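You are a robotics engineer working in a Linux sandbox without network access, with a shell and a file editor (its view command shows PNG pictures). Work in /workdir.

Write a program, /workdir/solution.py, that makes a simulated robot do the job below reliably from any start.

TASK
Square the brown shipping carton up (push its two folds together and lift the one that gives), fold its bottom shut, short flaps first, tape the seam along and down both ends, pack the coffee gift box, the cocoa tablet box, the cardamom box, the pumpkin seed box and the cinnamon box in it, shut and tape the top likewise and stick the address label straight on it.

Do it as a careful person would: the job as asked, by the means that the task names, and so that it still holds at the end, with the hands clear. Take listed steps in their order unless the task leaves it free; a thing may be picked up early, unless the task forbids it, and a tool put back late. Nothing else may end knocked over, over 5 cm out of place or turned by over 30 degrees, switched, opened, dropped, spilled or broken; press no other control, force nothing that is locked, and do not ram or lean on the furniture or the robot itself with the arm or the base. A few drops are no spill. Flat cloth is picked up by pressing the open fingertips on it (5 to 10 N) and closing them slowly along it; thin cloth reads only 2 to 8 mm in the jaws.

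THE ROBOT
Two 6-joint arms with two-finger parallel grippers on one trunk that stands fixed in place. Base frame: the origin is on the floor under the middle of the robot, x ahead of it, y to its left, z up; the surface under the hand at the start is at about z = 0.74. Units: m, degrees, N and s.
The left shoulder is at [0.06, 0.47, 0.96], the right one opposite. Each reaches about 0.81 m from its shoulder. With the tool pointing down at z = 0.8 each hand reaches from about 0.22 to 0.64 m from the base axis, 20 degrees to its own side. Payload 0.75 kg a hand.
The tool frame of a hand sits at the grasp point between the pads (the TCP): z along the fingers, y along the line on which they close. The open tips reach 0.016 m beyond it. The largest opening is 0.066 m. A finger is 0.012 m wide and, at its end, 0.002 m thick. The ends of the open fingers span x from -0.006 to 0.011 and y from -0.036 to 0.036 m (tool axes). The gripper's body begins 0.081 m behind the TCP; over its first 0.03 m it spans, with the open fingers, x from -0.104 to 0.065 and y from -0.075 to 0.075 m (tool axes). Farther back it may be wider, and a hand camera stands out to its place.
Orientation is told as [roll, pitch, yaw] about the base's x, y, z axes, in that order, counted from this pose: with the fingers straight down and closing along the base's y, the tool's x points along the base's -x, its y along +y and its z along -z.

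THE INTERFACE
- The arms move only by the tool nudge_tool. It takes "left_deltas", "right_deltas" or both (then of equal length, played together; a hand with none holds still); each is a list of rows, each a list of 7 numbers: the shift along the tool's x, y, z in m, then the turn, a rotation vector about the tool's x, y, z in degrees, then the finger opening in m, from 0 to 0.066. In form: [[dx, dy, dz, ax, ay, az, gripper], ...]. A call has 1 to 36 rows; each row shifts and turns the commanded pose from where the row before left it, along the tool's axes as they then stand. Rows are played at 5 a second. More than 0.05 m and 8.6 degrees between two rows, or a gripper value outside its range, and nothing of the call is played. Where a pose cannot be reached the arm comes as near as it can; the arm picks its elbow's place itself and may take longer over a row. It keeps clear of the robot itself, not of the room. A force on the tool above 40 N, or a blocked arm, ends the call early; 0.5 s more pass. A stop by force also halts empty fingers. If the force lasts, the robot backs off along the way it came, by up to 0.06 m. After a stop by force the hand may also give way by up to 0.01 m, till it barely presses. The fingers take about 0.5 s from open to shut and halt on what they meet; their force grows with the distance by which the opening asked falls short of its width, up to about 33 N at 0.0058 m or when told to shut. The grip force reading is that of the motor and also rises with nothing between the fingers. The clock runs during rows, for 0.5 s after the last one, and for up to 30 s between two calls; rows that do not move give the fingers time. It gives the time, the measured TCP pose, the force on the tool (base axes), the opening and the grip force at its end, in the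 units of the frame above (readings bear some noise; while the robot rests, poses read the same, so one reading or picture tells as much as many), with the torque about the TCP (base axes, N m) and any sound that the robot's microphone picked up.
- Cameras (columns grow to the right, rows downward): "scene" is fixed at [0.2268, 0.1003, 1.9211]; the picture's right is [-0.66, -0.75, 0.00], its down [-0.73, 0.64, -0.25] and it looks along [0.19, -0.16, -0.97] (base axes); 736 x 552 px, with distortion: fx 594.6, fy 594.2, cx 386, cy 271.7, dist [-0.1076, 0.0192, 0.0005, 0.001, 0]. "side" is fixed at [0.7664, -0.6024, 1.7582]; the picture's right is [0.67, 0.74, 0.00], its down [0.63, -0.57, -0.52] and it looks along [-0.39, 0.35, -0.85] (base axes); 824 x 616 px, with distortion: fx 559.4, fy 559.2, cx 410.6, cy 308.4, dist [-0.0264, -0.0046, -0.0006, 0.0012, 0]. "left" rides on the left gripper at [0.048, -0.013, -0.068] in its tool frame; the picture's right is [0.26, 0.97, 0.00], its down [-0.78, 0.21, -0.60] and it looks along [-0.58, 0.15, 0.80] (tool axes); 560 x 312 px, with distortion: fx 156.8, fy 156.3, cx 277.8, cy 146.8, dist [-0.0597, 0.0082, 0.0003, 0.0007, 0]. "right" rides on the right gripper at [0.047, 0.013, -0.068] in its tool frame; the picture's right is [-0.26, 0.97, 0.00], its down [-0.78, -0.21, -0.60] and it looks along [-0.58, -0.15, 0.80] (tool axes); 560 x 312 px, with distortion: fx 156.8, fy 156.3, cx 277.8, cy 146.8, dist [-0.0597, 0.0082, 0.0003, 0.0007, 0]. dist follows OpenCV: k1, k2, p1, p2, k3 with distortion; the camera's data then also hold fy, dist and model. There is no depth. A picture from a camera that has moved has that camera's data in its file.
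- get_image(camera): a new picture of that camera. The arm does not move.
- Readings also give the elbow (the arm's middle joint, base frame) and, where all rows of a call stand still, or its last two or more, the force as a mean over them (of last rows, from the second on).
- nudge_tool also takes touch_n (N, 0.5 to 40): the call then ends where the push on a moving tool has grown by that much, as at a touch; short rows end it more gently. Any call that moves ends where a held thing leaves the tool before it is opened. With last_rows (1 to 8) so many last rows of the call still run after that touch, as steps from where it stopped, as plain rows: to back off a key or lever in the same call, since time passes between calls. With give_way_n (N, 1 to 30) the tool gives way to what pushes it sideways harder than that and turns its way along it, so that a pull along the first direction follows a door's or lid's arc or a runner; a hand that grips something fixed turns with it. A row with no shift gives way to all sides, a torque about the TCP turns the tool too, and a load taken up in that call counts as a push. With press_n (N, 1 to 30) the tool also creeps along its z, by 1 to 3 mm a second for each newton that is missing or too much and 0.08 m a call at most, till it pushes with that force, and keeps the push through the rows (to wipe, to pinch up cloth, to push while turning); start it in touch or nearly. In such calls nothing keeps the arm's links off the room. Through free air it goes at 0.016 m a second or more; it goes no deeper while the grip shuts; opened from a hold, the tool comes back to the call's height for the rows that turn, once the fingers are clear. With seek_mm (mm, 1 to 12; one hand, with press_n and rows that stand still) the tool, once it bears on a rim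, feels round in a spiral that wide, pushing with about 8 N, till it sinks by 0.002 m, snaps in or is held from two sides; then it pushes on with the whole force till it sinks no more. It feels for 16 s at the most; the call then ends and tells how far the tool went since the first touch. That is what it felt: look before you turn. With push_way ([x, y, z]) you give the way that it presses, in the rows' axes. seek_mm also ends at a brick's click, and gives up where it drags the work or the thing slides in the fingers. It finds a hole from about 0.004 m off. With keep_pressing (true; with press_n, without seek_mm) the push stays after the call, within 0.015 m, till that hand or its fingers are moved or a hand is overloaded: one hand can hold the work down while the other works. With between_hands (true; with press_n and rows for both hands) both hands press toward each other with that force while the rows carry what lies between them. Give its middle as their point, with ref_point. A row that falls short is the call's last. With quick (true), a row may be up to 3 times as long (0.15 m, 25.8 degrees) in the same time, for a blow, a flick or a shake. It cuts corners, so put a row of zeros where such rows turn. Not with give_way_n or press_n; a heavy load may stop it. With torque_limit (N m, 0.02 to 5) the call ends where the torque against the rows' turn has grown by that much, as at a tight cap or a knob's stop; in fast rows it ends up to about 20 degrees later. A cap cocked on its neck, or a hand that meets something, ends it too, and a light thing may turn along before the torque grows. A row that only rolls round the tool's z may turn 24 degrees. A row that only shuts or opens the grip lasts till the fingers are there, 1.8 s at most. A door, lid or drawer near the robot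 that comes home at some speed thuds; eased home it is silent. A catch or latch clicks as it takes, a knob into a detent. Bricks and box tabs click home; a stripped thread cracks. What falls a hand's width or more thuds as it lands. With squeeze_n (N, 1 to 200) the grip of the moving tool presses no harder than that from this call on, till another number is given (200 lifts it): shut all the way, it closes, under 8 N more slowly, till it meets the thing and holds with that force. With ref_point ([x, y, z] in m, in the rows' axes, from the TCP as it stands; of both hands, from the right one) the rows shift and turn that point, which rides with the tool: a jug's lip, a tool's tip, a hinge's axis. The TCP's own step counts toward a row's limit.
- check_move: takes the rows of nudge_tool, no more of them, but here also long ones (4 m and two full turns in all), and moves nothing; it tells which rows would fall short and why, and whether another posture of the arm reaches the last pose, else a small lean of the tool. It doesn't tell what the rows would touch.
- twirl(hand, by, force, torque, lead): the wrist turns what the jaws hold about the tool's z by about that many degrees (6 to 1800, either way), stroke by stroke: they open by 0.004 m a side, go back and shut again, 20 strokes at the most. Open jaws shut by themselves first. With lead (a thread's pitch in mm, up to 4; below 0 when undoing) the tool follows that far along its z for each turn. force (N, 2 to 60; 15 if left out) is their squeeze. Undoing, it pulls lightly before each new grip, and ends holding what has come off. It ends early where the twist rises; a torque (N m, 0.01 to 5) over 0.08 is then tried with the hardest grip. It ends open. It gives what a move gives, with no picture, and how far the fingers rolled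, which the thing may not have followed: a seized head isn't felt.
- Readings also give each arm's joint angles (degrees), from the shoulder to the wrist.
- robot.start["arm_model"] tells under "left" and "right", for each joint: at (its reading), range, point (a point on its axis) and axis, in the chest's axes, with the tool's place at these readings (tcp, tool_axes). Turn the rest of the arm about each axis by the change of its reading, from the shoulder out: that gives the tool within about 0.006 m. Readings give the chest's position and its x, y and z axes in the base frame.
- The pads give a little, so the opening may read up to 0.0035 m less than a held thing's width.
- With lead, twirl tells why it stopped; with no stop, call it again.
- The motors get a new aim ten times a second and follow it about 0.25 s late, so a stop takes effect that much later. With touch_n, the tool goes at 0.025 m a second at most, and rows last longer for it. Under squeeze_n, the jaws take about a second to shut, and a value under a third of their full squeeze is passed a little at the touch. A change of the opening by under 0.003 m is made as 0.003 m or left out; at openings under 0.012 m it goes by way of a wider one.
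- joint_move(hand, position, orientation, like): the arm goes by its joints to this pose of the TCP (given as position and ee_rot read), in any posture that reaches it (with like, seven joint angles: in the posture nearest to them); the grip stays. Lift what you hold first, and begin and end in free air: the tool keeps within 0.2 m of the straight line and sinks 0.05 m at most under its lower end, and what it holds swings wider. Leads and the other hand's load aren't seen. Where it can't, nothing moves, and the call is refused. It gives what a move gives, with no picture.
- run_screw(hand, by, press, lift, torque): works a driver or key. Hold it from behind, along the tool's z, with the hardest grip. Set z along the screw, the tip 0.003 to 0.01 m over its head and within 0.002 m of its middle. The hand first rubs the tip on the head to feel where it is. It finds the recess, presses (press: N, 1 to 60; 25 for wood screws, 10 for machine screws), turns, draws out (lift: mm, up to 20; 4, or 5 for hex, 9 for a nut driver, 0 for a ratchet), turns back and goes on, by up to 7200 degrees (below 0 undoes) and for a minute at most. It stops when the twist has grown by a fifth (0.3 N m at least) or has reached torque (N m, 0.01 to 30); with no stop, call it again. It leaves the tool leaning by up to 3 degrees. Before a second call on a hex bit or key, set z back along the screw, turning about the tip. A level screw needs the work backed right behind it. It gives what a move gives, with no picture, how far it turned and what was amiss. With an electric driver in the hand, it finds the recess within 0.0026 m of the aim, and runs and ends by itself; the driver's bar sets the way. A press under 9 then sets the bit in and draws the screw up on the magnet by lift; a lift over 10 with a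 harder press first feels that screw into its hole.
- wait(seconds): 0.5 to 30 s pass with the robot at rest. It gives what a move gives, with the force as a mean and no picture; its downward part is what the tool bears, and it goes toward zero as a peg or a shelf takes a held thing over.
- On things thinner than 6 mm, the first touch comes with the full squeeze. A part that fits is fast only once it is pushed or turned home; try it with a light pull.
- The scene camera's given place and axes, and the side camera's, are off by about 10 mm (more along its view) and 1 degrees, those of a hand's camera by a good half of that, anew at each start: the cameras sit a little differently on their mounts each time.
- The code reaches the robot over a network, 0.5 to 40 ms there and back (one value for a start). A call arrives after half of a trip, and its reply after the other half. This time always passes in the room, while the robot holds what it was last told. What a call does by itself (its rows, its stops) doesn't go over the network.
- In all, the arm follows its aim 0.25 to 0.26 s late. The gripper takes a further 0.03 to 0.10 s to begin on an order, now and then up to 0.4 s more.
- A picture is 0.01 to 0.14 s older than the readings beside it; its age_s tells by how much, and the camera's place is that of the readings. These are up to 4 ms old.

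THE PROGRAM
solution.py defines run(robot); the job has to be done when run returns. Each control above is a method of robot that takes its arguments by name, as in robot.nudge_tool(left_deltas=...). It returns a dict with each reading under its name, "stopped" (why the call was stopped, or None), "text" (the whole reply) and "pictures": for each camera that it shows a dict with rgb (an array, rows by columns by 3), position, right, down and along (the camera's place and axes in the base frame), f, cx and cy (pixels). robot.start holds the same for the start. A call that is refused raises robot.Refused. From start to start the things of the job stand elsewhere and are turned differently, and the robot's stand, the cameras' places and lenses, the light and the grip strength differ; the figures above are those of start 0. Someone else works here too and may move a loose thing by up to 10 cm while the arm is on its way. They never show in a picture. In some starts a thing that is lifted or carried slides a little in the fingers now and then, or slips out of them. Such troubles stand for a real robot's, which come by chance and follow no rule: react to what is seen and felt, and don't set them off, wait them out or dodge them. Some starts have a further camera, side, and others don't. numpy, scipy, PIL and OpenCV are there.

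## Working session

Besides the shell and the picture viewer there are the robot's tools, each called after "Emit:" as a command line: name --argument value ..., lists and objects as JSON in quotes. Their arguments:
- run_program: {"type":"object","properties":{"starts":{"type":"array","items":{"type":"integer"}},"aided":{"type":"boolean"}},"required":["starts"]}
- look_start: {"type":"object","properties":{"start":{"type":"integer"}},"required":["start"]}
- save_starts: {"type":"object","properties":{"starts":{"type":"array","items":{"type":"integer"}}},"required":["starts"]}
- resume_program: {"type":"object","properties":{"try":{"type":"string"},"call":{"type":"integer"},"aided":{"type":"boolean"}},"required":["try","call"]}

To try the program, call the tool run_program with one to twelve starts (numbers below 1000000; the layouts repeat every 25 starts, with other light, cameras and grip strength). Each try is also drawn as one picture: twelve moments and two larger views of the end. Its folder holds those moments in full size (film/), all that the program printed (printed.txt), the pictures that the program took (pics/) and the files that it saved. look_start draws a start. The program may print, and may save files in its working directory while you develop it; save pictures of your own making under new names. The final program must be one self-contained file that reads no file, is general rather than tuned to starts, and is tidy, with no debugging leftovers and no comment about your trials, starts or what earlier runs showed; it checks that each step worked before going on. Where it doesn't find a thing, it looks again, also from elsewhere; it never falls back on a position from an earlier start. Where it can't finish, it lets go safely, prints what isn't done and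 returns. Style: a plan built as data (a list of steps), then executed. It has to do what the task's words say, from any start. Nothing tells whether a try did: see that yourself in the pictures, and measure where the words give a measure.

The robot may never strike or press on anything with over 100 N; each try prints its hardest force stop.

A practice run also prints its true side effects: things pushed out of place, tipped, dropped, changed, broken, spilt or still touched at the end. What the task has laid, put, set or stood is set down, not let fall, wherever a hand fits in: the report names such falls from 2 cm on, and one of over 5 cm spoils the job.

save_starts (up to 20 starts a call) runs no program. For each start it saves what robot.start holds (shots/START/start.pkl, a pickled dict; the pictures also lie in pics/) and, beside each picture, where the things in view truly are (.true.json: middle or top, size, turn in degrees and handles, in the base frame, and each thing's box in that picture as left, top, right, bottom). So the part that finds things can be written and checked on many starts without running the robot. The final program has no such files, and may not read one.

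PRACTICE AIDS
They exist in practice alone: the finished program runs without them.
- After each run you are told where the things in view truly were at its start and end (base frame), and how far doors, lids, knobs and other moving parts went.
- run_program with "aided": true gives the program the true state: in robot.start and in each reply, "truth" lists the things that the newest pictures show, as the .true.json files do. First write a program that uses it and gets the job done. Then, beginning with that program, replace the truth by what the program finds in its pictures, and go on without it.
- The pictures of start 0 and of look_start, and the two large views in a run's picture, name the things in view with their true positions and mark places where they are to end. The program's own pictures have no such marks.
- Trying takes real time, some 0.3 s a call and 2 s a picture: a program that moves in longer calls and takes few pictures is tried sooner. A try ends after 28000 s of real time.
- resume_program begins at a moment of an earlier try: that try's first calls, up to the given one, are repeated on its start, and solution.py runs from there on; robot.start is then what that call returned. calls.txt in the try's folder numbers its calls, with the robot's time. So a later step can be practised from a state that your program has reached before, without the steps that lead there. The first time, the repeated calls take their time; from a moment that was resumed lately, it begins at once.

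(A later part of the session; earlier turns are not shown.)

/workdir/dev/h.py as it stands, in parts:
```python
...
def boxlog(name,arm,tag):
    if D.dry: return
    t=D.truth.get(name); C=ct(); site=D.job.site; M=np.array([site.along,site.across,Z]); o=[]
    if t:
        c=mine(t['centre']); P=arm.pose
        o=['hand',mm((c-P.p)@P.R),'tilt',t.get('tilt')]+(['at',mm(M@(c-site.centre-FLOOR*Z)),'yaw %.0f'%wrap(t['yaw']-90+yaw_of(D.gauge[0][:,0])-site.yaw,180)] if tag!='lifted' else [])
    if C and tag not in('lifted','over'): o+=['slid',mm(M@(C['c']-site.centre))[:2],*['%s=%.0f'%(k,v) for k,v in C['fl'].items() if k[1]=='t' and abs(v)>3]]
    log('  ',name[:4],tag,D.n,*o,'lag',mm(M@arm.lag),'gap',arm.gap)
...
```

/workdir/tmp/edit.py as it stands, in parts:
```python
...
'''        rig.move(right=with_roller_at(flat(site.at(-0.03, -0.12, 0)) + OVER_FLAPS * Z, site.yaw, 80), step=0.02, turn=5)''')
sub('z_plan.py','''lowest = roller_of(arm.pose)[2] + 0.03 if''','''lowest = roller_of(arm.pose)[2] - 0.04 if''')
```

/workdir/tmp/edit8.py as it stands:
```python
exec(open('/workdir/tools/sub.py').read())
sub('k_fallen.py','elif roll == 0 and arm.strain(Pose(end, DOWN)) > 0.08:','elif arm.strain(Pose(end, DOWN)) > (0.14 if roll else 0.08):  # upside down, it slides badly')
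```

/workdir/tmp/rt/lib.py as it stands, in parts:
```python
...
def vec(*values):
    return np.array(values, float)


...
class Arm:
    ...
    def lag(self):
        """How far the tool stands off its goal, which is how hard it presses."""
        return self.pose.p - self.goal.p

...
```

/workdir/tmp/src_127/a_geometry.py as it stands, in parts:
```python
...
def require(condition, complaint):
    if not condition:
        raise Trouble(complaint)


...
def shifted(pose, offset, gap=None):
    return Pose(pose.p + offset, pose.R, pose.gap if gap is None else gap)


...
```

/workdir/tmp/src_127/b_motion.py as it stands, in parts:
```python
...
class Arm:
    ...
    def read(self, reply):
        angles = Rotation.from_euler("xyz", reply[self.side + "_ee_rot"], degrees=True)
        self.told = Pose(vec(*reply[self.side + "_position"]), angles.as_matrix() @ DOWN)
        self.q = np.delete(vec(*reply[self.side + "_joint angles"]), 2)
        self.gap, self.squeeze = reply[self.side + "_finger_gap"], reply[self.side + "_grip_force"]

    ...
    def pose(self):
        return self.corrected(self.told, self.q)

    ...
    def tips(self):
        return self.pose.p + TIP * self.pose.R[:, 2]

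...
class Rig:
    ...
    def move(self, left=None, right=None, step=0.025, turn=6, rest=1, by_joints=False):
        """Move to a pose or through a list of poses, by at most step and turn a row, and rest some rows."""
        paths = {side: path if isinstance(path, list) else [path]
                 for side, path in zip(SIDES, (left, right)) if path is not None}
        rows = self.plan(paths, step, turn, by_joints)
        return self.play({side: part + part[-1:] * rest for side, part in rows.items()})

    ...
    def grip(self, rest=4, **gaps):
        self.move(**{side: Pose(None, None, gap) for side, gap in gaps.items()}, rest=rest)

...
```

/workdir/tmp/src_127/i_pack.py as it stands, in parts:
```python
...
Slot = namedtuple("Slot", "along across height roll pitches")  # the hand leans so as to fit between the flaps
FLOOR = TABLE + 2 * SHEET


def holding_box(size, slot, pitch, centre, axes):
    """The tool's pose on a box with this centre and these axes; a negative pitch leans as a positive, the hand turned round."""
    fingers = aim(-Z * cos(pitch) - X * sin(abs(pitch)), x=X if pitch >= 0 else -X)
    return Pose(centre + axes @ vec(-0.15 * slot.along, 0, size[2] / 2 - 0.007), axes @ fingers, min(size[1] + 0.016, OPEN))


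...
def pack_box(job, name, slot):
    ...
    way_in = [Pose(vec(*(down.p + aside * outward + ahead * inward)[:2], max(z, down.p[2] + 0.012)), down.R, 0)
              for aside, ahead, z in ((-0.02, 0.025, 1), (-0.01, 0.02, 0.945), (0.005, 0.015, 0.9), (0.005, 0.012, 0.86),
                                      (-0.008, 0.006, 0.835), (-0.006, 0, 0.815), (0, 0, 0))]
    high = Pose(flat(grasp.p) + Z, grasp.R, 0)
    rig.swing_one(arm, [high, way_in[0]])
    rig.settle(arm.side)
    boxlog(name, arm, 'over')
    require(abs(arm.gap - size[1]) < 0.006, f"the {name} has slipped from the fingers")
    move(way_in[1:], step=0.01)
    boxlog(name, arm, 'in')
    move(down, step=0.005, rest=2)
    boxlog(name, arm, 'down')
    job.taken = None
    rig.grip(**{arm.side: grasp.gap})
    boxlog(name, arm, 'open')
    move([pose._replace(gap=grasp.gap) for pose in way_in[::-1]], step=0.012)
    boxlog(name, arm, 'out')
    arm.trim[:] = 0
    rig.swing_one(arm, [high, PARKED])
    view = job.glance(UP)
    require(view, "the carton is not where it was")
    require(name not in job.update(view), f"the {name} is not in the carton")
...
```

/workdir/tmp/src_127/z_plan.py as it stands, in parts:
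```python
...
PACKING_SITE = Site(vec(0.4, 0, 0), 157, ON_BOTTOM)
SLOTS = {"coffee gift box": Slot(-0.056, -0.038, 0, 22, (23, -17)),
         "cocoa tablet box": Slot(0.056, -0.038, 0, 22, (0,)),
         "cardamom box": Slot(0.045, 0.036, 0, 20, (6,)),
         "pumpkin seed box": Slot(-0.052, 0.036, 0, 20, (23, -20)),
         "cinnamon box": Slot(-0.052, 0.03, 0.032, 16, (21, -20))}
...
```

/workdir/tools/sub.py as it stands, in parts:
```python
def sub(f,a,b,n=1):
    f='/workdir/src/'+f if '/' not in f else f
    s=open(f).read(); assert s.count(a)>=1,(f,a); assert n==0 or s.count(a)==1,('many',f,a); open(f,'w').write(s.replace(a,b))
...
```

```bash
cd /workdir; cat src/b_motion.py
```

```text
# --------------------------------------------------------------------------- arms

SIDES = ("left", "right")
JOINT_MIN = vec(-175, -104, 2, -175, -105, -175)
JOINT_MAX = vec(175, 70, 178, 175, 126, 175)
ELBOW = vec(0.06, 0, 0.3)  # from the shoulder, with the upper arm upright
FOREARM = 0.3
HAND = 0.1997  # from the wrist to the tool's centre point
REACH = 0.565  # the wrist is kept this near to the shoulder
FRICTION = vec(0.15, 0.8, 0.36, 0.12, 0.17, 0.2)  # how far each joint trails its command
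SAG_WRIST = vec(0, 2.7, 0.8, 0, 0, 0)  # how far it sags for each metre of lever to the wrist
SAG_HAND = vec(0, 0.7, 1.0, 1.8, 1.5, 0)  # and from there to the fingers
GIVE = vec(0.32, 0.32, 0.17, 0.72, 0.3, 3)  # how far it gives for each newton metre
ROWS_PER_CALL = 36
Posture = namedtuple("Posture", "q gap", defaults=(OPEN,))
PARKED = Posture((-30, -40, 120, 0, 90, 0))  # out of the scene camera's view of the table


def hand_blocks(gap):
    """Fingers, then the body of a hand, in the tool's axes."""
    fingers = [span((-wide, way * gap / 2, start), (wide, way * (gap / 2 + thick), end)) for way in (1, -1)
               for wide, thick, start, end in ((0.011, 0.008, 0, TIP), (0.019, 0.018, -0.025, 0), (0.029, 0.028, -0.08, -0.025))]
    return np.array(fingers + [span((-0.025, -0.075, -0.107), (0.025, 0.075, -0.081)),
                               span((-0.113, -0.023, -0.145), (-0.04, 0.023, -0.098)),
                               span((0.03, -0.03, -0.1), (0.065, 0.03, -0.075)),
                               span((-0.045, -0.03, -0.235), (0.035, 0.03, -0.1))])


def hand_at(pose):
    return placed(hand_blocks(pose.gap), pose.p, pose.R)


def link_block(start, end, across, half):
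    return block((start + end) / 2, aim(end - start, y=across), (half, half, norm(end - start) / 2 + half))


class Arm:
    """One arm: its kinematics, its readings and what it has been told."""

    def __init__(self, side):
        self.side = side
        self.sign = 1 if side == "right" else -1
        self.shoulder = vec(0.06, -0.47 * self.sign, 0.96)
        self.offsets = Guess([0] * 6, [1.5, 1, 1.5, 2.5, 2.5, 2.5])  # of the joints from their readings
        self.seat = Guess([0] * 6, [0.007, 0.007, 0.004, 0.25, 0.25, 0.01])  # shift and tilt of the shoulder
        self.mount = Guess([0] * 6, [0.004, 0.004, 0.006, 0.6, 0.6, 0.6])  # shift and turn of the hand camera
        self.told = self.q = self.gap = self.squeeze = None  # as read
        self.goal_q = self.goal_gap = None  # where it is meant to be
        self.sent = None  # the commanded pose that brings it there
        self.way = np.zeros(6)  # in which sense each joint moved last
        self.trim = np.zeros(6)  # what a load adds to the joints' sag
        self.adrift = False  # whether the robot's command may differ from the one sent

    def read(self, reply):
        angles = Rotation.from_euler("xyz", reply[self.side + "_ee_rot"], degrees=True)
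        self.told = Pose(vec(*reply[self.side + "_position"]), angles.as_matrix() @ DOWN)
        self.q = np.delete(vec(*reply[self.side + "_joint angles"]), 2)
        self.gap, self.squeeze = reply[self.side + "_finger_gap"], reply[self.side + "_grip_force"]

    @property
    def pose(self):
        return self.corrected(self.told, self.q)

    @property
    def goal(self):
        return self.pose_at(self.goal_q, self.goal_gap)

    @property
    def tips(self):
        return self.pose.p + TIP * self.pose.R[:, 2]

    @property
    def lag(self):
        """How far the tool stands off its goal, which is how hard it presses."""
        return self.pose.p - self.goal.p

    def ideal(self, q):
        """Elbow, wrist and tool points from the shoulder, the tool's axes and the joints' axes of a faultless arm."""
        s = self.sign
        turret = rot_z(s * q[0])
        forearm = turret @ rot_y(q[1] + q[2])
        twisted = forearm @ rot_z(s * q[3])
        R = twisted @ rot_y(q[4]) @ rot_z(s * q[5])
        elbow = turret @ rot_y(q[1]) @ ELBOW
        wrist = elbow + FOREARM * forearm[:, 2]
        axes = np.array([s * Z, turret[:, 1], turret[:, 1], s * forearm[:, 2], twisted[:, 1], s * R[:, 2]])
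        return np.array([elbow, wrist, wrist + HAND * R[:, 2]]), R, axes

    def links(self, q):
        """Elbow, wrist and tool points and the tool's axes when the joints read q."""
        points, R, _ = self.ideal(q + self.offsets.value)
        tilt = rotation(self.seat.value[3:])
        return points @ tilt.T + self.shoulder + self.seat.value[:3], tilt @ R

    def pose_at(self, q, gap=None):
        points, R = self.links(q)
        return Pose(points[2], R, gap)

    def corrected(self, told, q):
        (points, R, _), real = self.ideal(q), self.pose_at(q)
        return Pose(real.p + told.p - self.shoulder - points[2], real.R @ R.T @ told.R)

    def blocks(self, q, gap):
        """The hand's blocks, then forearm and upper arm."""
        (elbow, wrist, tool), R = self.links(q)
        across = heading(self.sign * q[0] + 90)
        return np.vstack([hand_at(Pose(tool, R, gap)),
                          [link_block(elbow, wrist, across, 0.033), link_block(self.shoulder, elbow, across, 0.04)]])

    def reach(self, pose):
        return norm(pose.p - HAND * pose.R[:, 2] - self.shoulder - self.seat.value[:3])

    def strain(self, pose):
        return max(self.reach(pose) - REACH, 0)

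    def eased(self, pose):
        """The pose, leaned about its fingertips as far toward the shoulder as it takes to reach it."""
        if self.reach(pose) <= REACH:
            return pose
        fingers, length = pose.R[:, 2], HAND + TIP
        tips = pose.p + TIP * fingers
        ray = tips - self.shoulder - self.seat.value[:3]
        most = np.arccos(min((ray @ ray + length ** 2 - REACH ** 2) / (2 * norm(ray) * length), 1))
        lean = np.degrees(np.arccos(fingers @ unit(ray)) - most)
        return tips_at(tips, rotation(lean * unit(np.cross(fingers, ray))) @ pose.R, pose.gap)

    def joints_for(self, pose, near=None):
        """Joint readings for the pose, with the wrist nearest to near or least twisted; None if it is too far away."""
        s, tilt = self.sign, rotation(self.seat.value[3:])
        w = (pose.p - HAND * pose.R[:, 2] - self.shoulder - self.seat.value[:3]) @ tilt
        upper, slant = norm(ELBOW), np.degrees(np.arctan2(ELBOW[0], ELBOW[2]))
        c = (w @ w - upper ** 2 - FOREARM ** 2) / (2 * upper * FOREARM)
        if abs(c) > 1:
            return None
        bend = np.degrees(np.arccos(c))
        lean = np.degrees(np.arctan2(np.hypot(w[0], w[1]), w[2])
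                          - np.arctan2(FOREARM * sin(bend), upper + FOREARM * c))
        M = (tilt @ rot_z(yaw_of(w)) @ rot_y(lean + bend)).T @ pose.R
        twist, roll = yaw_of(M[:, 2]), yaw_of((-M[2, 0], M[2, 1]))
        pitch = np.degrees(np.arccos(np.clip(M[2, 2], -1, 1)))
        arm = (s * yaw_of(w), lean - slant, bend + slant)
        both = (vec(*arm, s * twist, pitch, s * roll), vec(*arm, s * twist + 180, -pitch, s * roll + 180))
        return min((wrap(q - self.offsets.value) for q in both),
                   key=lambda q: abs(q[3]) + 10 * max(-35 - q[4], 0) if near is None else np.abs(wrap(q - near))[3:].sum())

    def along_line(self, start, end, q, count):
        """Joint readings from q on, in so many steps along the straight way between two poses."""
        angles = [q]
        for share in np.arange(1, count + 1) / count:
            angles.append(self.joints_for(between(start, end, share), angles[-1]))
            require(within_limits(angles[-1]), f"the {self.side} arm cannot follow the way to {end.p.round(2)}")
        return np.array(angles)

    def ways_along(self, path):
        """With the wrist bent either way: how far the joints keep off their limits along the poses, and the first posture."""
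        path = [self.eased(pose) for pose in path]
        q = self.joints_for(path[0])
        for angles in ([q], [self.joints_for(path[0], wrap(q + (0, 0, 0, 180, -2 * q[4], 180)))]):
            for pose in path[1:]:
                angles.append(angles[-1] + wrap(self.joints_for(pose, angles[-1]) - angles[-1]))
            yield np.minimum(angles - JOINT_MIN, JOINT_MAX - angles)[:, 3:].min(), Posture(tuple(angles[0]), path[0].gap)

    def start_of(self, path):
        return max(self.ways_along(path))[1]

    def pushing(self, pose, force):
        """The pose to aim at so that the fingertips push with that force when they are held in the pose."""
        q = self.joints_for(self.eased(pose), self.goal_q)
        (elbow, wrist, tool), R, axes = self.ideal(q)
        levers = tool + TIP * R[:, 2] - np.array([0 * Z, 0 * Z, elbow, wrist, wrist, wrist])
        return self.pose_at(q + GIVE * (np.cross(axes, levers) @ force), pose.gap)

    def command_for(self, q, way):
        """The pose to command so that the soft joints come to rest at q."""
        (elbow, wrist, tool), _, axes = self.ideal(q)
        hubs = np.array([0 * Z, 0 * Z, elbow, wrist, wrist, wrist])
        lift = SAG_WRIST * np.cross(axes, wrist - hubs)[:, 2] + SAG_HAND * np.cross(axes, tool - wrist)[:, 2]
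        points, R, _ = self.ideal(np.clip(q + lift + FRICTION * way + self.trim, JOINT_MIN + 0.5, JOINT_MAX - 0.5))
        return Pose(self.shoulder + points[2], R)

    def row_to(self, q, gap):
        """The next row of a nudge, which takes the arm on to the joint angles q."""
        self.way = np.clip(self.way + (q - self.goal_q) / 0.15, -1, 1)
        self.goal_q, self.goal_gap = q, gap
        new, old = self.command_for(q, self.way), self.sent
        shift, turn = old.R.T @ (new.p - old.p), rotvec(old.R.T @ new.R)
        shift *= min(1, 0.049 / max(norm(shift), 1e-9))
        turn *= min(1, 8.5 / max(norm(turn), 1e-9))
        self.sent = Pose(old.p + old.R @ shift, old.R @ rotation(turn))
        return [*map(float, shift), *map(float, turn), float(np.clip(gap, 0, OPEN))]

    def rest_where_it_is(self, gap, stopped=True):
        """A hand that was stopped is commanded to the pose at which it stands; the other one keeps the command that holds it."""
        self.goal_q, self.goal_gap, self.adrift = self.q, gap, True
        self.sent = self.told if stopped else self.command_for(self.q, self.way)


def within_limits(q):
    return q is not None and bool((q > JOINT_MIN).all() and (q < JOINT_MAX).all())


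class Rig:
    """Moves both arms along paths of poses."""

    def __init__(self, robot):
        self.robot = robot
        self.arms = {side: Arm(side) for side in SIDES}
        self.left, self.right = self.arms.values()
        self.sounds = []
        for arm in self.arms.values():
            arm.read(robot.start)
            arm.rest_where_it_is(OPEN)

    def call(self, name, **arguments):
        reply = getattr(self.robot, name)(**arguments)
        if "left_position" in reply:
            for arm in self.arms.values():
                arm.read(reply)
        for heard in re.findall(r"heard: (.*)", reply["text"]):
            self.sounds += re.findall(r"\w+", heard)
        for side in re.findall(r"(left|right) hand out of reach", reply["text"]):
            self.arms[side].adrift = True
        return reply

    def anchor(self, side):
        """Tell an arm in free air its pose outright, as rows only ever add to the pose commanded before."""
        arm = self.arms[side]
        if arm.adrift or np.abs(arm.goal_q - arm.q).max() > 8:
            pose = arm.command_for(arm.goal_q, arm.way)
            angles = Rotation.from_matrix(pose.R @ DOWN).as_euler("xyz", degrees=True)
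            try:
                self.call("joint_move", hand=side, position=pose.p.tolist(), orientation=angles.tolist(),
                          like=np.insert(arm.goal_q, 2, 0).tolist())
                arm.sent, arm.adrift = pose, False
            except self.robot.Refused:
                pass

    def leap(self, arm, posture):
        """Go to a posture through a straight wrist, where rows would leave open which way it bends."""
        arm.goal_q = vec(*posture.q)
        self.anchor(arm.side)
        require(np.abs(arm.goal_q - arm.q).max() < 15, f"the {arm.side} arm has not come to its posture")

    def plan(self, paths, step, turn, by_joints):
        """Joint angles and finger openings, row by row, for paths that both arms follow together."""
        rows = {side: [] for side in paths}
        here = {side: (self.arms[side].goal, self.arms[side].goal_q) for side in paths}
        for index in range(max(map(len, paths.values()))):
            legs, count = {}, 1
            for side, path in paths.items():
                arm, (start, q0) = self.arms[side], here[side]
                end = path[min(index, len(path) - 1)]
                if isinstance(end, Posture):
                    end, q1 = arm.pose_at(vec(*end.q), end.gap), vec(*end.q)
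                else:
                    end = arm.eased(Pose(*(old if new is None else new for old, new in zip(start, end))))
                    q1 = arm.joints_for(end)
                require(not by_joints or within_limits(q1), f"the {side} arm cannot reach {end.p.round(2)}")
                samples = [arm.pose_at(q) for q in np.linspace(q0, q1, 13)] if by_joints else [start, end]
                pace = max(max(norm(b.p - a.p) / step, norm(rotvec(a.R.T @ b.R)) / turn)
                           for a, b in zip(samples, samples[1:]))
                count = max(count, int(np.ceil(max(pace * (len(samples) - 1), by_joints and np.abs(q1 - q0).max() / 12))))
                legs[side] = start, end, q0, q1
            for count in (count, 2 * count, 3 * count):
                parts = {side: np.linspace(q0, q1, count + 1) if by_joints else self.arms[side].along_line(start, end, q0, count)
                         for side, (start, end, q0, q1) in legs.items()}
                fastest = max(np.abs(np.diff(part, axis=0)).max() for part in parts.values())
                if fastest < 16:
                    break
            require(fastest < 60, "a wrist cannot follow its way")
            for side, (_, end, _, _) in legs.items():
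                rows[side] += [(q, end.gap) for q in parts[side][1:]]
                here[side] = end, parts[side][-1]
        return rows

    def play(self, rows):
        """Play planned rows; returns why the robot stopped, or None."""
        while len(next(iter(rows.values()))):
            deltas = {side + "_deltas": [self.arms[side].row_to(*row) for row in part[:ROWS_PER_CALL]]
                      for side, part in rows.items()}
            stopped, done = self.call("nudge_tool", **deltas)["stopped"], ROWS_PER_CALL
            if stopped:
                at = re.search(r"row (\d+)", stopped)
                done = min(int(at.group(1)) if at else done, len(next(iter(deltas.values()))))
                for side, part in rows.items():
                    self.arms[side].rest_where_it_is(part[max(done - 1, 0)][1], f"({side} hand)" in stopped or len(rows) == 1)
                if "left the tool" not in stopped:
                    return stopped
                rows = {side: part[:done] + part[max(done - 1, 0):] for side, part in rows.items()}
            rows = {side: part[done:] for side, part in rows.items()}
        return None

    def move(self, left=None, right=None, step=0.025, turn=6, rest=1, by_joints=False):
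        """Move to a pose or through a list of poses, by at most step and turn a row, and rest some rows."""
        paths = {side: path if isinstance(path, list) else [path]
                 for side, path in zip(SIDES, (left, right)) if path is not None}
        rows = self.plan(paths, step, turn, by_joints)
        return self.play({side: part + part[-1:] * rest for side, part in rows.items()})

    def swing(self, left=None, right=None):
        """Move through free air by the joints."""
        stopped = self.move(left, right, step=0.04, turn=8, rest=2, by_joints=True)
        require(not stopped, f"an arm was stopped on its way: {stopped}")
        for side, path in zip(SIDES, (left, right)):
            if path is not None:
                self.anchor(side)

    def move_one(self, arm, path, **pace):
        return self.move(**{arm.side: path}, **pace)

    def swing_one(self, arm, path):
        self.swing(**{arm.side: path})

    def follow(self, pairs, **pace):
        """Move both hands through a list of pairs of poses."""
        return self.move(*map(list, zip(*pairs)), **pace)

    def back_off(self, distance, gap=None):
        self.move(*(backed(arm.goal, distance, gap) for arm in self.arms.values()))

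    def grip(self, rest=4, **gaps):
        self.move(**{side: Pose(None, None, gap) for side, gap in gaps.items()}, rest=rest)

    def settle(self, *sides, tries=2):
        """In free air, take out what the arms stand off their goals."""
        for side in sides or SIDES:
            self.anchor(side)
        for _ in range(tries):
            rows = {}
            for side in sides or SIDES:
                arm = self.arms[side]
                error = arm.goal_q - arm.q
                if norm(arm.lag) > 0.0015 or np.abs(error[3:]).max() > 0.7:
                    arm.trim = np.clip(arm.trim + error, -4, 4)
                    arm.way = np.where(np.abs(error) > 0.12, np.sign(error), arm.way)
                    rows[side] = [(arm.goal_q, arm.goal_gap)] * 2
            if rows:
                self.play(rows)
```

```bash
cd /workdir; sed -n 1,110p src/d_things.py | cut -c1-170; grep -n "def clearance" -A22 src/a_geometry.py; cat tools/res.sh tools/full.sh; sed -n 1,60p dev/h.py | cut -c1-200
```

```text
# --------------------------------------------------------------------------- the things of the job

LENGTH, WIDTH, FLAP, SHEET = 0.24, 0.17, 0.085, 0.0035  # the carton
LONG_HINGE, SHORT_HINGE = 0.051, 0.047  # from the middle of its walls
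LYING = TABLE + SHEET / 2  # the level of the front wall while the carton lies on it
ON_FLAPS = TABLE + LONG_HINGE + FLAP  # the level of the walls' middle, as the carton stands
ON_END = TABLE + (LENGTH + SHEET) / 2
ON_BOTTOM = TABLE + LONG_HINGE + SHEET / 2
UP, SHORTS_IN, SHUT = (0, 0, 0, 0), (0, 0, 90, 90), (90, 90, 90, 90)  # the front, back, right and left upper flaps

# A box's print has 13 strips from end to end. Each has four cells from the edge to the middle line,
# and each cell three digits to the base 36 for its red, blue and light.
Box = namedtuple("Box", "size print")
BOXES = {
    "coffee gift box": Box((0.1, 0.054, 0.04),
        "ebegchfbffbe fbeiekifkifk fbeiekifljgm eadhdihdihdi eadgchgcigci eadd9dd9dd9d fbeeaefbffae "
        "jflkgnkfmkgn miqmirminmhk mirmirmirmiq mirmirmirmir mirmirmirmir mirmirmiqmiq"),
    "cardamom box": Box((0.07, 0.046, 0.03),
        "bifeiiiinkio cigiinlgplfp dihkhpldmkak dihjhojdkjbj cigihmiejidh ciggikjhnjgm iimiinkiokip "
        "ljqljqljqljq ljrljrljrljr ljqljrljrliq hilhilhilhil bifbigdiidii aiebigdiidih"),
    "pumpkin seed box": Box((0.075, 0.048, 0.032),
        "nann8mn8mn8n n8lo6ko6kn7k n8mn7ln7ln7m n8nn7nn7nn7m n8nn7on6mn6m n9nn7on7nn7n mbomapmapmao "
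        "mgqmgrmeplco ljrlirlfokcm ljsljrkinkhn ljslkrjlniml ljsljskkqklp ljrljsljrljr"),
    "cinnamon box": Box((0.09, 0.04, 0.028),
        "xhgxhiwhixhi xggxfiwfjwfi tdjtcjtcktdk oenofpofqngq oeonfpnfqngq qalqampbmpbm qakpbnoepnfp "
        "pdmngqnhpoho ofonhoqfjseh oenogoqflrfk qblpdnofopfo q9kq9lpbmpcn qakq9lpcnpdo"),
    "cocoa tablet box": Box((0.095, 0.052, 0.036),
        "tbisacrd9qea xbftagubcsce wbgsdkpgoohp sdkohqmirmir qfmmirmionil qgmmirmirmjr seknhqmismis "
        "vbhsdkogpnhq wceubgubgsci seardcrdbrdc ohhnhmnhmnhm pg7pf9ofaofa qg0pf5pf9pf8"),
}

PLATE = span((-0.3, -0.7, TABLE), (0.185, 0.7, 0.83))  # on which the arms stand
LOOSE = (0.03, 0.03, 10)  # how far a thing may be off the place where it is looked for


def carton_blocks(opening, bottom_flaps=(0,) * 4, top_flaps=(0,) * 4):
    """Walls and flaps about the front wall's middle: x toward the top, y along that wall and z toward the back wall."""
    side = vec(0, -cos(opening), sin(opening))
    walls = ((0 * Y, Y, LENGTH, LONG_HINGE), (WIDTH * side, -Y, LENGTH, LONG_HINGE),
             ((WIDTH * side - LENGTH * Y) / 2, -side, WIDTH, SHORT_HINGE),
             ((WIDTH * side + LENGTH * Y) / 2, side, WIDTH, SHORT_HINGE))
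    blocks = []
    for (middle, along, length, hinge), *angles in zip(walls, bottom_flaps, top_flaps):
        inward = vec(0, -along[2], along[1])
        blocks.append([middle, hinge * X, length / 2 * along, SHEET / 2 * inward])
        for way, angle in zip((-X, X), angles):
            out, face = way * cos(angle) + inward * sin(angle), inward * cos(angle) - way * sin(angle)
            blocks.append([middle + hinge * way + FLAP / 2 * out, FLAP / 2 * out, (length / 2 - 0.002) * along,
                           SHEET / 2 * face])
    return np.array(blocks)


def placed_carton(level, x, y, yaw, opening, *upper_flaps):
    if level == LYING:
        return placed(carton_blocks(opening), vec(x, y, level), rot_z(yaw))
    along, across = heading(yaw), heading(yaw - 90)
    front = vec(x, y, level) - WIDTH / 2 * heading(yaw + opening - 180)
    axes = np.column_stack([-along, -Z, across] if level == ON_END else [-Z, along, across])
    return placed(carton_blocks(opening, upper_flaps, SHUT if level == ON_BOTTOM else UP), front, axes)


class Site(namedtuple("Site", "centre yaw level opening", defaults=(90,))):
    """Where the carton is; as it stands, 'along' runs with its seam and 'across' toward its back wall."""
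    along = property(lambda self: heading(self.yaw))
    across = property(lambda self: heading(self.yaw + self.opening - 180))

    def at(self, along, across, up):
        return self.centre + along * self.along + across * self.across + (self.level + up) * Z


class Carton(Shape):
    """The carton at a site with its upper flaps folded in by some angles, and by how much its angles are in doubt."""
    site = property(lambda self: Site(self.centre, self.yaw, self.level, self.value[3]))
    flaps = property(lambda self: self.value[4:])

    def __init__(self, site, flaps=UP, wall_doubt=3, flap_doubt=4):
        self.level, lies = site.level, site.level == LYING
        super().__init__(partial(placed_carton, site.level), ("card", "table" if lies else "not card"),
                         (*site.centre[:2], site.yaw, site.opening, *flaps), (*LOOSE, wall_doubt, *[0 if lies else flap_doubt] * 4))


def clearance(blocks, obstacles, shifts=np.zeros((1, 3))):
    """For each shift of the blocks, how far they keep from the obstacles that stand as high; negative if they overlap."""
    ways = np.array([heading(yaw) for yaw in range(0, 360, 10)] + [-Z]).T
    own, other = (way * part[:, 0] @ ways + np.abs(part[:, 1:] @ ways).sum(1) for way, part in ((1, blocks), (-1, obstacles)))
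    return -(own[:, None] + other + (shifts @ ways)[:, None, None]).min(3).max((1, 2))


def disc_blocks(centre, radius, half_height):
    return [block(centre, rot_z(turn), (radius * cos(11.25), radius * sin(11.25), half_height))
            for turn in np.arange(0, 180, 22.5)]


# The tape gun about the middle of its handle: x toward the roller, z along the roll's axis.
GUN_REDS = np.array([span((-0.062, -0.01, -0.0135), (0.062, 0.01, 0.0135)), *disc_blocks(vec(0.1245, 0.024, 0.023), 0.0385, 0.001)])
GUN_TAPE = np.array([span((0.17, -0.04, -0.023), (0.23, -0.014, 0.027)), *disc_blocks(vec(0.2313, -0.031, 0.002), 0.019, 0.025),
                     *disc_blocks(vec(0.1275, 0.024, 0.002), 0.052, 0.025)])
GUN_BULK = np.array([GUN_REDS[0], span((0.07, -0.028, -0.029), (0.178, 0.076, 0.029)), span((0.178, -0.04, -0.029), (0.242, 0.01, 0.029))])
GUN_LEVEL = TABLE + 0.029
GUN_RESTS = ((0, 0, 0.029), (180, -2, 0.023), (90, -7.5, 0.018), (270, -20, 0.031), (270, 49, 0.168))  # roll, pitch, handle's height


def lying_gun(x, y, yaw, blocks=GUN_REDS):
    return placed(blocks, vec(x, y, GUN_LEVEL), rot_z(yaw))


def fallen_gun(x, y, yaw, roll, pitch, height):
    blocks = [GUN_REDS[0], span((0.056, -0.033, -0.029), (0.18, 0.018, -0.026)), *GUN_TAPE]
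#!/bin/bash
# res.sh run call upto [most]
printf "exec(open('/workdir/dev/h.py').read())\ndef run(robot): drive(robot,('$1',$2),'$3',${4:-1})\n" > /workdir/solution.py
#!/bin/bash
printf "exec(open('/workdir/dev/h.py').read())\ndef run(robot): drive(robot,most=${1:-3})\n" > /workdir/solution.py
"""development harness: builds src into one module, logs, records replies, checkpoints the job"""
import sys,glob,pickle,os,copy,types,time,json,traceback
_src=''.join(open(f).read() for f in sorted(glob.glob('/workdir/src/*.py')))
_path='/workdir/tmp/lib_%d.py'%os.getpid() if os.getcwd()=='/workdir' else os.path.abspath('lib.py')
if os.getcwd()!='/workdir': open(_path,'w').write(_src)
else:
    import linecache; linecache.cache[_path]=(len(_src),None,_src.splitlines(True),_path)
lib=types.ModuleType('lib'); sys.modules['lib']=lib; exec(compile(_src,_path,'exec'),lib.__dict__)
from lib import *
sys.path.insert(0,'/workdir/dev')
from truth import carton_truth,gun_truth
np.set_printoptions(precision=4,suppress=True,linewidth=200)
D=types.SimpleNamespace(n=0,truth={},gauge=(np.eye(3),np.zeros(3)),mute=False,job=None,record=True,out=None,step='',dry=False)
def log(*a):
    if D.out: print(*a,file=D.out); return
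    with open('log.txt','a') as f: print(*a,file=f)
lib.log=log; lib.DRY=False
def mm(v): return (np.asarray(v)*1000).round(0).astype(int)
lib.mm=mm
def loadall(f):
    o=[]; f=open(f,'rb')
    try:
        while 1: o.append(pickle.load(f))
    except EOFError: return o
def pack(r):
    r=dict(r); r['pictures']={k:{**p,'rgb':cv2.imencode('.png',p['rgb'])[1]} for k,p in r.get('pictures',{}).items()}; return r
def unpack(r):
    r=dict(r); r['pictures']={k:{**p,'rgb':cv2.imdecode(p['rgb'],1)} for k,p in r.get('pictures',{}).items()}; return r
def take(r):
    if 'truth' in r:
        T={t['name'].replace('brown shipping ',''):t for t in r['truth']}; has=any('flap' in k or 'wall' in k for k in T)
        D.truth={**{k:v for k,v in D.truth.items() if not(has and 'carton' in k)},**{k:v for k,v in T.items() if has or 'carton' not in k}}; D.stale=not has
_call=Rig.call
def call(s,name,**kw):
    D.n+=1; k=len(s.sounds)
    try: r=_call(s,name,**kw)
    except s.robot.Refused as e:
        log('REFUSED',D.n,name,str(e)[:100])
        if D.record: pickle.dump((D.n,name,None),open('replies.pkl','ab'))
        raise
    take(r)
    if 'left_position' in r: D.F=[vec(*r[k+'_contact_force']).round().astype(int) for k in SIDES]
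    if D.record: pickle.dump((D.n,name,pack(r)),open('replies.pkl','ab'))
    if r.get('stopped'): log('STOP',D.n,r['stopped'][:90])
    if [x for x in s.sounds[k:] if not(D.mute and x=='rip')]: log('SND',D.n,*s.sounds[k:])
    if 'out of reach' in r['text']: log('REACH',D.n)
    return r
Rig.call=call
Rig.__getstate__=lambda s:{k:v for k,v in s.__dict__.items() if k!='robot'}
def mark(name,step=None):
    if D.record: pickle.dump((D.n,name,step,pickle.dumps((D.job,D.gauge,D.truth))),open('marks.pkl','ab'))
    log('MARK',D.n,name)
lib.mark=mark
def restore(robot,run,call):
    n,name,step,blob=[m for m in loadall('/workdir/runs/%s/marks.pkl'%run) if m[0]==call][-1]
    D.job,D.gauge,D.truth=pickle.loads(blob); D.n=n; D.job.rig.robot=robot
    if type(robot).__name__=='Mock': robot.dry(D.job)
    return step
def setgauge():
    C=carton_truth(D.truth); c=D.job.carton
```

```bash
cd /workdir; cat tools/sub.py; cat > tmp/e1.py <<'E'
exec(open('tools/sub.py').read())
sub('i_pack.py','vec(-0.15 * slot.along, 0,','vec(-0.2 * slot.along, 0,')
sub('z_plan.py','Slot(-0.056, -0.038, 0, 22, (23, -17))','Slot(-0.056, -0.038, 0, 22, (25, -17))')
sub('z_plan.py','Slot(-0.052, 0.036, 0, 20, (23, -20))','Slot(-0.052, 0.036, 0, 20, (24, -20))')
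sub('i_pack.py','''    move(way_in[1:], step=0.01)
    boxlog(name, arm, 'in')
    move(down, step=0.005, rest=2)
    boxlog(name, arm, 'down')
''','''    for offset in ((0, 0), (0.004, -0.009), (0.008, 0.007)):  # the hand may come to rest on a flap's edge
        path = [shifted(pose, offset[0] * inward + offset[1] * outward + FAULT) for pose in way_in[1:]]
        move(path, step=0.01)
        boxlog(name, arm, 'in')
        move(down, step=0.005, rest=2)
        boxlog(name, arm, 'down')
        if arm.lag[2] < 0.02:
            break
        move(path[::-1], step=0.012)
    require(arm.tips[2] < 0.87, f"the {name} does not go down into the carton")
''')
E
python tmp/e1.py; sed -n 60,140p dev/h.py | cut -c1-220
```

```text
def sub(f,a,b,n=1):
    f='/workdir/src/'+f if '/' not in f else f
    s=open(f).read(); assert s.count(a)>=1,(f,a); assert n==0 or s.count(a)==1,('many',f,a); open(f,'w').write(s.replace(a,b))
def redef(f,name,new):
    """replace a top-level function"""
    import re
    f='/workdir/src/'+f; s=open(f).read(); i=s.index('def %s('%name); m=re.search(r'\n\n\n',s[i:])
    open(f,'w').write(s[:i]+new.strip('\n')+(s[i+m.start():] if m else '\n'))
    C=carton_truth(D.truth); c=D.job.carton
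    if C: R=rot_z(c.yaw-yaw_of(C['R'][:,0])); D.gauge=R,c.centre-R@flat(C['t'])
def mine(p): return D.gauge[0]@vec(*p)+D.gauge[1]
def ct():
    C=carton_truth(D.truth)
    if C: C.update(R=D.gauge[0]@C['R'],t=mine(C['t']),c=mine(C['c']))
    return C
def angles(tag=''):
    if D.dry: return
    C=ct()
    if not C: return log(tag,D.n,'no truth')
    R=C['R']; up=abs(R[2,0])>.7
    log(tag,D.n,'STALE'*getattr(D,'stale',0),'th=%.0f'%C['th'],'c' if up else 'o',mm(C['c' if up else 't']),'yaw=%.1f'%yaw_of(R[:,1 if up else 0]),'tilt=%.0f'%np.degrees(np.arccos(abs(R[2,0 if up else 2]))),'roll=%.0f'%n
lib.angles=angles
def forces(tag=''): log(tag,D.n,*[x for a,F in zip(D.job.rig.arms.values(),D.F) for x in('|',mm(a.tips),'lag',mm(a.lag),'F',F)])
lib.forces=forces
def snap(cam,tag=''):
    r=D.job.rig.call('get_image',camera=cam); cv2.imwrite('im%03d_%s_%s.png'%(D.n,tag,cam),r['pictures'][cam]['rgb'][:,:,::-1])
lib.snap=snap
def stepname(step):
    f=getattr(step,'func',step); k=getattr(step,'keywords',{})
    return f.__name__+('_'+k['name'][:4] if 'name' in k else '')
def logged(step,key,skip=None):
    def go(job,*a):
        if skip and skip(key): return
        name=stepname(step); mark(name,key); t0=time.process_time()
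        try: step(job,*a)
        except Trouble as e: log('TROUBLE',D.n,name,e); angles('at'); D.troubles+=1; raise
        except Exception: log('CRASH',D.n,traceback.format_exc()[-700:]); D.troubles+=99; raise
        if name=='survey': setgauge(); calib(job)
        angles('done %.0fs'%(time.process_time()-t0))
        if name==D.upto: mark('end',key and (key[0],key[1]+1)); raise Halt()
    return go
class Halt(BaseException): pass
def drive(robot,source=None,upto=None,most=3):
    """run PLAN from its start or from the mark source=(run, call); gives up after so many troubles"""
    D.upto=upto; D.troubles=0; first=[(0,0)]
    if source: first[0]=restore(robot,*source); job=D.job
    else: job=D.job=Job(robot); take(robot.start); D.record and pickle.dump((0,'start',pack(robot.start)),open('replies.pkl','ab'))
    lib.PLAN=[(n,[logged(st,(i,j),lambda key:key<first[0]) for j,st in enumerate(steps)]) for i,(n,steps) in enumerate(PLAN)]
    lib.survey=lib.PLAN[0][1][0]; rv=logged(review,None); lg=logged(let_go,None)
    def again(job): first[0]=(0,0) if not source else (first[0][0],0); rv(job)
    def leave(job):
        lg(job)
        if D.troubles>=most: raise Halt()
    lib.review=again; lib.let_go=leave; lib.print=lambda *a:(print(*a),log('PRINT',*a))
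    try: log('PRINT','The carton is done' if all(carry_out(job,steps) for _,steps in lib.PLAN) else 'Not done')
    except Halt: pass
class Replay:
    """gives back the recorded replies of a run"""
    class Refused(Exception): pass
    def __init__(s,run,call=0):
        s.R={n:(name,r) for n,name,r in loadall('/workdir/runs/%s/replies.pkl'%run)}; s.start=unpack(s.R[0][1]) if 0 in s.R else None; s.n=call; D.record=False; D.out=sys.stdout; D.n=call
    def __getattr__(s,name):
        def f(**kw):
            s.n+=1
            while s.R[s.n][0]!=name: s.n+=1
            if s.R[s.n][1] is None: raise s.Refused()
            return unpack(s.R[s.n][1])
        return f
def montage(ims,cols,name='m',scale=1):
    h=max(i.shape[0] for i in ims); w=max(i.shape[1] for i in ims); ims=list(ims)+[np.zeros((1,1,3),np.uint8)]*(-len(ims)%cols)
    P=[cv2.copyMakeBorder(np.uint8(i),0,h-i.shape[0],0,w-i.shape[1],0) for i in ims]
    M=np.vstack([np.hstack(P[i:i+cols]) for i in range(0,len(P),cols)])
    cv2.imwrite('/workdir/tmp/%s.png'%name,cv2.resize(M,None,fx=scale,fy=scale,interpolation=cv2.INTER_AREA)[:,:,::-1])
def draw(V,S,k=1):
    im=cv2.resize(np.uint8(V.rgb),None,fx=k,fy=k,interpolation=cv2.INTER_CUBIC); V.place()
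    for sh in S:
        e=Sighting(V,sh,3)
        if not len(e.found): continue
        ok=np.zeros(len(e.found),bool); ok[e.found]=np.abs(e.misses())<1.2
        for p,o in zip(V.project(e.points()),ok): cv2.circle(im,tuple(((p+.5)*k).astype(int)),int(k>1),(0,255,0) if o else (255,0,255),-1)
    return im
lib.draw=draw
def calib(job):
    o=[]
    for n,sh in job.loose.items():
        t=D.truth.get(n) or D.truth.get('red '+n)
        if t:
            p=mine(t['handles'][0] if 'gun' in n else t['centre']); o.append('%s %s %.1f'%(n[:4],mm(sh.value[:2]-p[:2]),wrap(sh.yaw-t['yaw']-(0 if 'gun' in n else 90)-yaw_of(D.gauge[0][:,0]),180)))
    log('  gauge',mm(mine((.45,0,0))-vec(.45,0,0))[:2],'%.2f'%yaw_of(D.gauge[0][:,0]),'edge %.3f'%job.near_edge,*o)
```

```bash
cd /workdir; cat > tmp/e2.py <<'E'
exec(open('tools/sub.py').read())
s=open('src/i_pack.py').read()
i=s.index("    for offset in ((0, 0), (0.004"); j=s.index("    job.taken = None\n    rig.grip(**{arm.side: grasp.gap})")
s=s[:i]+'''    for aside in (FAULT, -0.007, 0.007):  # should the hand come to rest on a flap's edge
        move([shifted(pose, aside * outward) for pose in way_in[1:5]] + way_in[5:], step=0.01)
        boxlog(name, arm, 'in')
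        move(down, step=0.005, rest=2)
        boxlog(name, arm, 'down')
        if arm.pose.p[2] < down.p[2] + 0.02:
            break
    require(arm.pose.p[2] < down.p[2] + 0.04, f"the {name} does not go down into the carton")
'''+s[j:]
s=s.replace("FLOOR = TABLE + 2 * SHEET\n","FLOOR = TABLE + 2 * SHEET\nFAULT = 0.012\n")
open('src/i_pack.py','w').write(s)
E
python tmp/e2.py; tools/res.sh 127_start4007 229 pack_box_cinn 2; cat solution.py
```

```text
exec(open('/workdir/dev/h.py').read())
def run(robot): drive(robot,('127_start4007',229),'pack_box_cinn',2)
```

Emit:
resume_program --try "127_start4007" --call 229 --aided true

```text
start 4007: the program ran to its end; ended at 824 s after 105 calls; force stops 1, the hardest at 40 N; side effects: none; picture: runs/128_start4007/film.png
truly, at the start (base frame, m): coffee gift box middle [0.415, 0.403, 0.76], turned 98.0 degrees; brown shipping carton inside top [0.475, -0.035, 0.828], turned -90.0 degrees; cocoa tablet box middle [0.387, 0.152, 0.758], turned -13.0 degrees; cardamom box middle [0.532, 0.147, 0.755], turned -8.0 degrees; pumpkin seed box middle [0.389, -0.602, 0.756], turned -172.0 degrees; cinnamon box middle [0.543, -0.609, 0.754], turned -14.0 degrees; address label middle [0.63, 0.21, 0.815], turned -90.0 degrees; brown shipping carton back bottom flap middle [0.426, -0.205, 0.752], turned to 0.0 degrees (shut 90.0, open 0.0); brown shipping carton front bottom flap middle [0.426, -0.035, 0.742], turned to 0.0 degrees (shut 90.0, open 0.0); brown shipping carton right bottom flap middle [0.43, -0.24, 0.745], turned to -0.0 degrees (shut 90.0, open 0.0); brown shipping carton left bottom flap middle [0.43, 0.0, 0.749], turned to 0.0 degrees (shut 90.0, open 0.0); brown shipping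 carton back wall middle [0.52, -0.205, 0.752], turned to 178.0 degrees (shut 90.0, open 0.0); brown shipping carton right wall middle [0.52, -0.24, 0.745], turned to 2.0 degrees (shut 90.0, open 0.0); brown shipping carton left wall middle [0.52, 0.0, 0.749], turned to 2.0 degrees (shut 90.0, open 0.0); brown shipping carton back top flap middle [0.614, -0.205, 0.752], turned to 0.0 degrees (shut 90.0, open 0.0); brown shipping carton right top flap middle [0.61, -0.24, 0.745], turned to -0.0 degrees (shut 90.0, open 0.0)
truly, at the end (base frame, m): brown shipping carton middle [0.377, -0.095, 0.792], turned 157.0 degrees; coffee gift box middle [0.446, -0.085, 0.767], turned -107.0 degrees; brown shipping carton inside top [0.411, -0.015, 0.748], turned 157.0 degrees; cocoa tablet box middle [0.338, -0.029, 0.765], turned -110.0 degrees; cardamom box middle [0.396, 0.037, 0.762], turned 68.0 degrees; pumpkin seed box middle [0.474, 0.003, 0.763], turned 67.0 degrees; cinnamon box middle [0.477, -0.006, 0.793], turned 68.0 degrees; address label middle [0.63, 0.21, 0.815], turned -90.0 degrees
truly, parts that move: brown shipping carton back bottom flap turns from 90 (shut) to 0 (open) degrees: 0 at the start, -4.7 to 90.3 on the way, 90 at the end; brown shipping carton front bottom flap turns from 90 (shut) to 0 (open) degrees: 0 at the start, -1.3 to 90.4 on the way, 90 at the end; brown shipping carton right bottom flap turns from 90 (shut) to 0 (open) degrees: -0 at the start, -0.9 to 172 on the way, 89.8 at the end; brown shipping carton left bottom flap turns from 90 (shut) to 0 (open) degrees: 0 at the start, -2.7 to 171.1 on the way, 89.8 at the end; brown shipping carton back wall turns from 90 (shut) to 0 (open) degrees: 178 at the start, 45 to 178 on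 the way, 88.4 at the end; brown shipping carton right wall turns from 90 (shut) to 0 (open) degrees: 2 at the start, 2 to 135 on the way, 91.6 at the end; brown shipping carton left wall turns from 90 (shut) to 0 (open) degrees: 2 at the start, 2 to 135 on the way, 91.6 at the end; brown shipping carton back top flap turns from 90 (shut) to 0 (open) degrees: 0 at the start, -3 to 8.1 on the way, -1.2 at the end
```

```bash
cd /workdir; grep -E "^ +\w{4} (over|in|down|open) |STOP|TROUBLE" runs/128_start4007/log.txt | cut -c1-160
```

```text
   coff over 239 hand [ 5  1 12] tilt 23 at [-27 -17 244] yaw -3 lag [ 1  0 -1] gap 0.0525
   coff in 240 hand [ 7  1 13] tilt 23 at [-51 -37  43] yaw -3 slid [-4 -4] lag [ 3 -1 -1] gap 0.0525
   coff down 241 hand [ 7  1 12] tilt 23 at [-52 -38  31] yaw -3 slid [-4 -4] lag [ 2 -2 -1] gap 0.0525
   coff open 242 hand [ 3  2 25] tilt 0 at [-53 -43  20] yaw -3 slid [-4 -4] lag [ 0 -2  0] gap 0.0655
   coco over 260 hand [17 -1 11] tilt 26 at [ 37 -20 236] yaw 2 lag [ 0  0 -5] gap 0.0518
   coco in 261 hand [15 -1 11] tilt 21 at [ 64 -40  36] yaw 2 slid [-2 -2] lag [ 3  2 -3] gap 0.0518
   coco down 262 hand [15 -1 12] tilt 21 at [ 63 -40  26] yaw 2 slid [-2 -2] lag [2 1 0] gap 0.0518
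   coco open 263 hand [15 -2 21] tilt 0 at [ 63 -45  18] yaw 3 slid [-2 -2] lag [1 0 0] gap 0.0659
   card over 283 hand [12  1  4] tilt 21 at [ 24  18 244] yaw -3 lag [0 0 0] gap 0.0444
   card in 284 hand [12  0  4] tilt 19 at [35 26 85] yaw 0 slid [-2 -2] bt=8 lag [-11  -8  49] gap 0.0444
STOP 285 stopped in row 3 (left hand): the force on the tool passed its limit at 40 N (the readings
   card down 285 hand [12  0  5] tilt 19 at [34 25 85] yaw 0 slid [-2 -2] lag [0 1 1] gap 0.0444
   card in 286 hand [11  0  5] tilt 18 at [38 34 50] yaw 0 slid [-2 -2] lag [-8  0 14] gap 0.0444
   card down 287 hand [11  0  6] tilt 18 at [36 32 41] yaw 0 slid [-2 -2] lag [-9 -2 18] gap 0.0444
   card open 288 hand [12 -2 30] tilt 0 at [34 39 15] yaw 1 slid [-2 -2] lag [-9 -1 16] gap 0.0622
   pump over 307 hand [ 5 -1 19] tilt 20 at [-28  20 238] yaw -2 lag [ 0 -1  0] gap 0.0474
   pump in 308 hand [ 6  0 20] tilt 25 at [-51  63  80] yaw -1 slid [-3  4] lag [ 5 21 51] gap 0.0474
   pump down 309 hand [ 7  0 20] tilt 21 at [-58  49  25] yaw -1 slid [-4  9] lag [-2  8  9] gap 0.0474
   pump open 310 hand [ 2  1 29] tilt 0 at [-57  53  16] yaw -1 slid [-4  9] lag [-2  9  9] gap 0.0644
   cinn over 326 hand [ 5 -1 13] tilt 16 at [-24  14 244] yaw 1 lag [2 1 1] gap 0.0385
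   cinn in 327 hand [ 6 -1 13] tilt 19 at [-49  49  90] yaw 1 slid [-2 -2] lag [ 4 15 30] gap 0.0385
   cinn down 328 hand [ 5  0 13] tilt 20 at [-49  53  89] yaw 1 slid [-2 -2] lag [ 3 20 41] gap 0.0385
   cinn in 329 hand [ 7 -1 13] tilt 15 at [-57  34  60] yaw -0 slid [-2 -2] lag [-4  1  0] gap 0.0385
   cinn down 330 hand [ 6  0 14] tilt 15 at [-57  34  50] yaw -0 slid [-2 -2] lag [-4  1  3] gap 0.0381
   cinn open 331 hand [ 5 -2 19] tilt 0 at [-58  37  46] yaw -0 slid [-2 -2] lag [-4  2  3] gap 0.0562
```

```bash
cd /workdir; sed -i 's/^FAULT = 0.012/FAULT = -0.012/' src/i_pack.py; grep -n FAULT src/i_pack.py
```

```text
46:FAULT = -0.012
118:    for aside in (FAULT, -0.007, 0.007):  # should the hand come to rest on a flap's edge
```

Emit:
resume_program --try "127_start4007" --call 229 --aided true

```text
start 4007: the program ran to its end; ended at 839 s after 104 calls; force stops 0; side effects: none; picture: runs/129_start4007/film.png
truly, at the start (base frame, m): coffee gift box middle [0.415, 0.403, 0.76], turned 98.0 degrees; brown shipping carton inside top [0.475, -0.035, 0.828], turned -90.0 degrees; cocoa tablet box middle [0.387, 0.152, 0.758], turned -13.0 degrees; cardamom box middle [0.532, 0.147, 0.755], turned -8.0 degrees; pumpkin seed box middle [0.389, -0.602, 0.756], turned -172.0 degrees; cinnamon box middle [0.543, -0.609, 0.754], turned -14.0 degrees; address label middle [0.63, 0.21, 0.815], turned -90.0 degrees; brown shipping carton back bottom flap middle [0.426, -0.205, 0.752], turned to 0.0 degrees (shut 90.0, open 0.0); brown shipping carton front bottom flap middle [0.426, -0.035, 0.742], turned to 0.0 degrees (shut 90.0, open 0.0); brown shipping carton right bottom flap middle [0.43, -0.24, 0.745], turned to -0.0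 degrees (shut 90.0, open 0.0); brown shipping carton left bottom flap middle [0.43, 0.0, 0.749], turned to 0.0 degrees (shut 90.0, open 0.0); brown shipping carton back wall middle [0.52, -0.205, 0.752], turned to 178.0 degrees (shut 90.0, open 0.0); brown shipping carton right wall middle [0.52, -0.24, 0.745], turned to 2.0 degrees (shut 90.0, open 0.0); brown shipping carton left wall middle [0.52, 0.0, 0.749], turned to 2.0 degrees (shut 90.0, open 0.0); brown shipping carton back top flap middle [0.614, -0.205, 0.752], turned to 0.0 degrees (shut 90.0, open 0.0); brown shipping carton right top flap middle [0.61, -0.24, 0.745], turned to -0.0 degrees (shut 90.0, open 0.0)
truly, at the end (base frame, m): brown shipping carton middle [0.373, -0.093, 0.792], turned 157.0 degrees; coffee gift box middle [0.44, -0.079, 0.767], turned -114.0 degrees; brown shipping carton inside top [0.407, -0.013, 0.748], turned 157.0 degrees; cocoa tablet box middle [0.339, -0.034, 0.765], turned -111.0 degrees; cardamom box middle [0.382, 0.044, 0.762], turned 66.0 degrees; pumpkin seed box middle [0.478, 0.011, 0.763], turned 69.0 degrees; cinnamon box middle [0.472, -0.005, 0.793], turned 72.0 degrees; address label middle [0.63, 0.21, 0.815], turned -90.0 degrees
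truly, parts that move: brown shipping carton back bottom flap turns from 90 (shut) to 0 (open) degrees: 0 at the start, 0 to 90.1 on the way, 90 at the end; brown shipping carton front bottom flap turns from 90 (shut) to 0 (open) degrees: 0 at the start, 0 to 90.2 on the way, 90.1 at the end; brown shipping carton right bottom flap turns from 90 (shut) to 0 (open) degrees: -0 at the start, -0 to 89.9 on the way, 89.8 at the end; brown shipping carton left bottom flap turns from 90 (shut) to 0 (open) degrees: 0 at the start, 0 to 89.9 on the way, 89.8 at the end; brown shipping carton back wall turns from 90 (shut) to 0 (open) degrees: 178 at the start, 88.4 to 178 on the way, 88.4 at the end; brown shipping carton right wall turns from 90 (shut) to 0 (open) degrees: 2 at the start, 2 to 91.6 on the way, 91.6 at the end; brown shipping carton left wall turns from 90 (shut) to 0 (open) degrees: 2 at the start, 2 to 91.6 on the way, 91.6 at the end; brown shipping carton back top flap turns from 90 (shut) to 0 (open) degrees: 0 at the start, -1.8 to 1.5 on the way, -1.5 at the end
```

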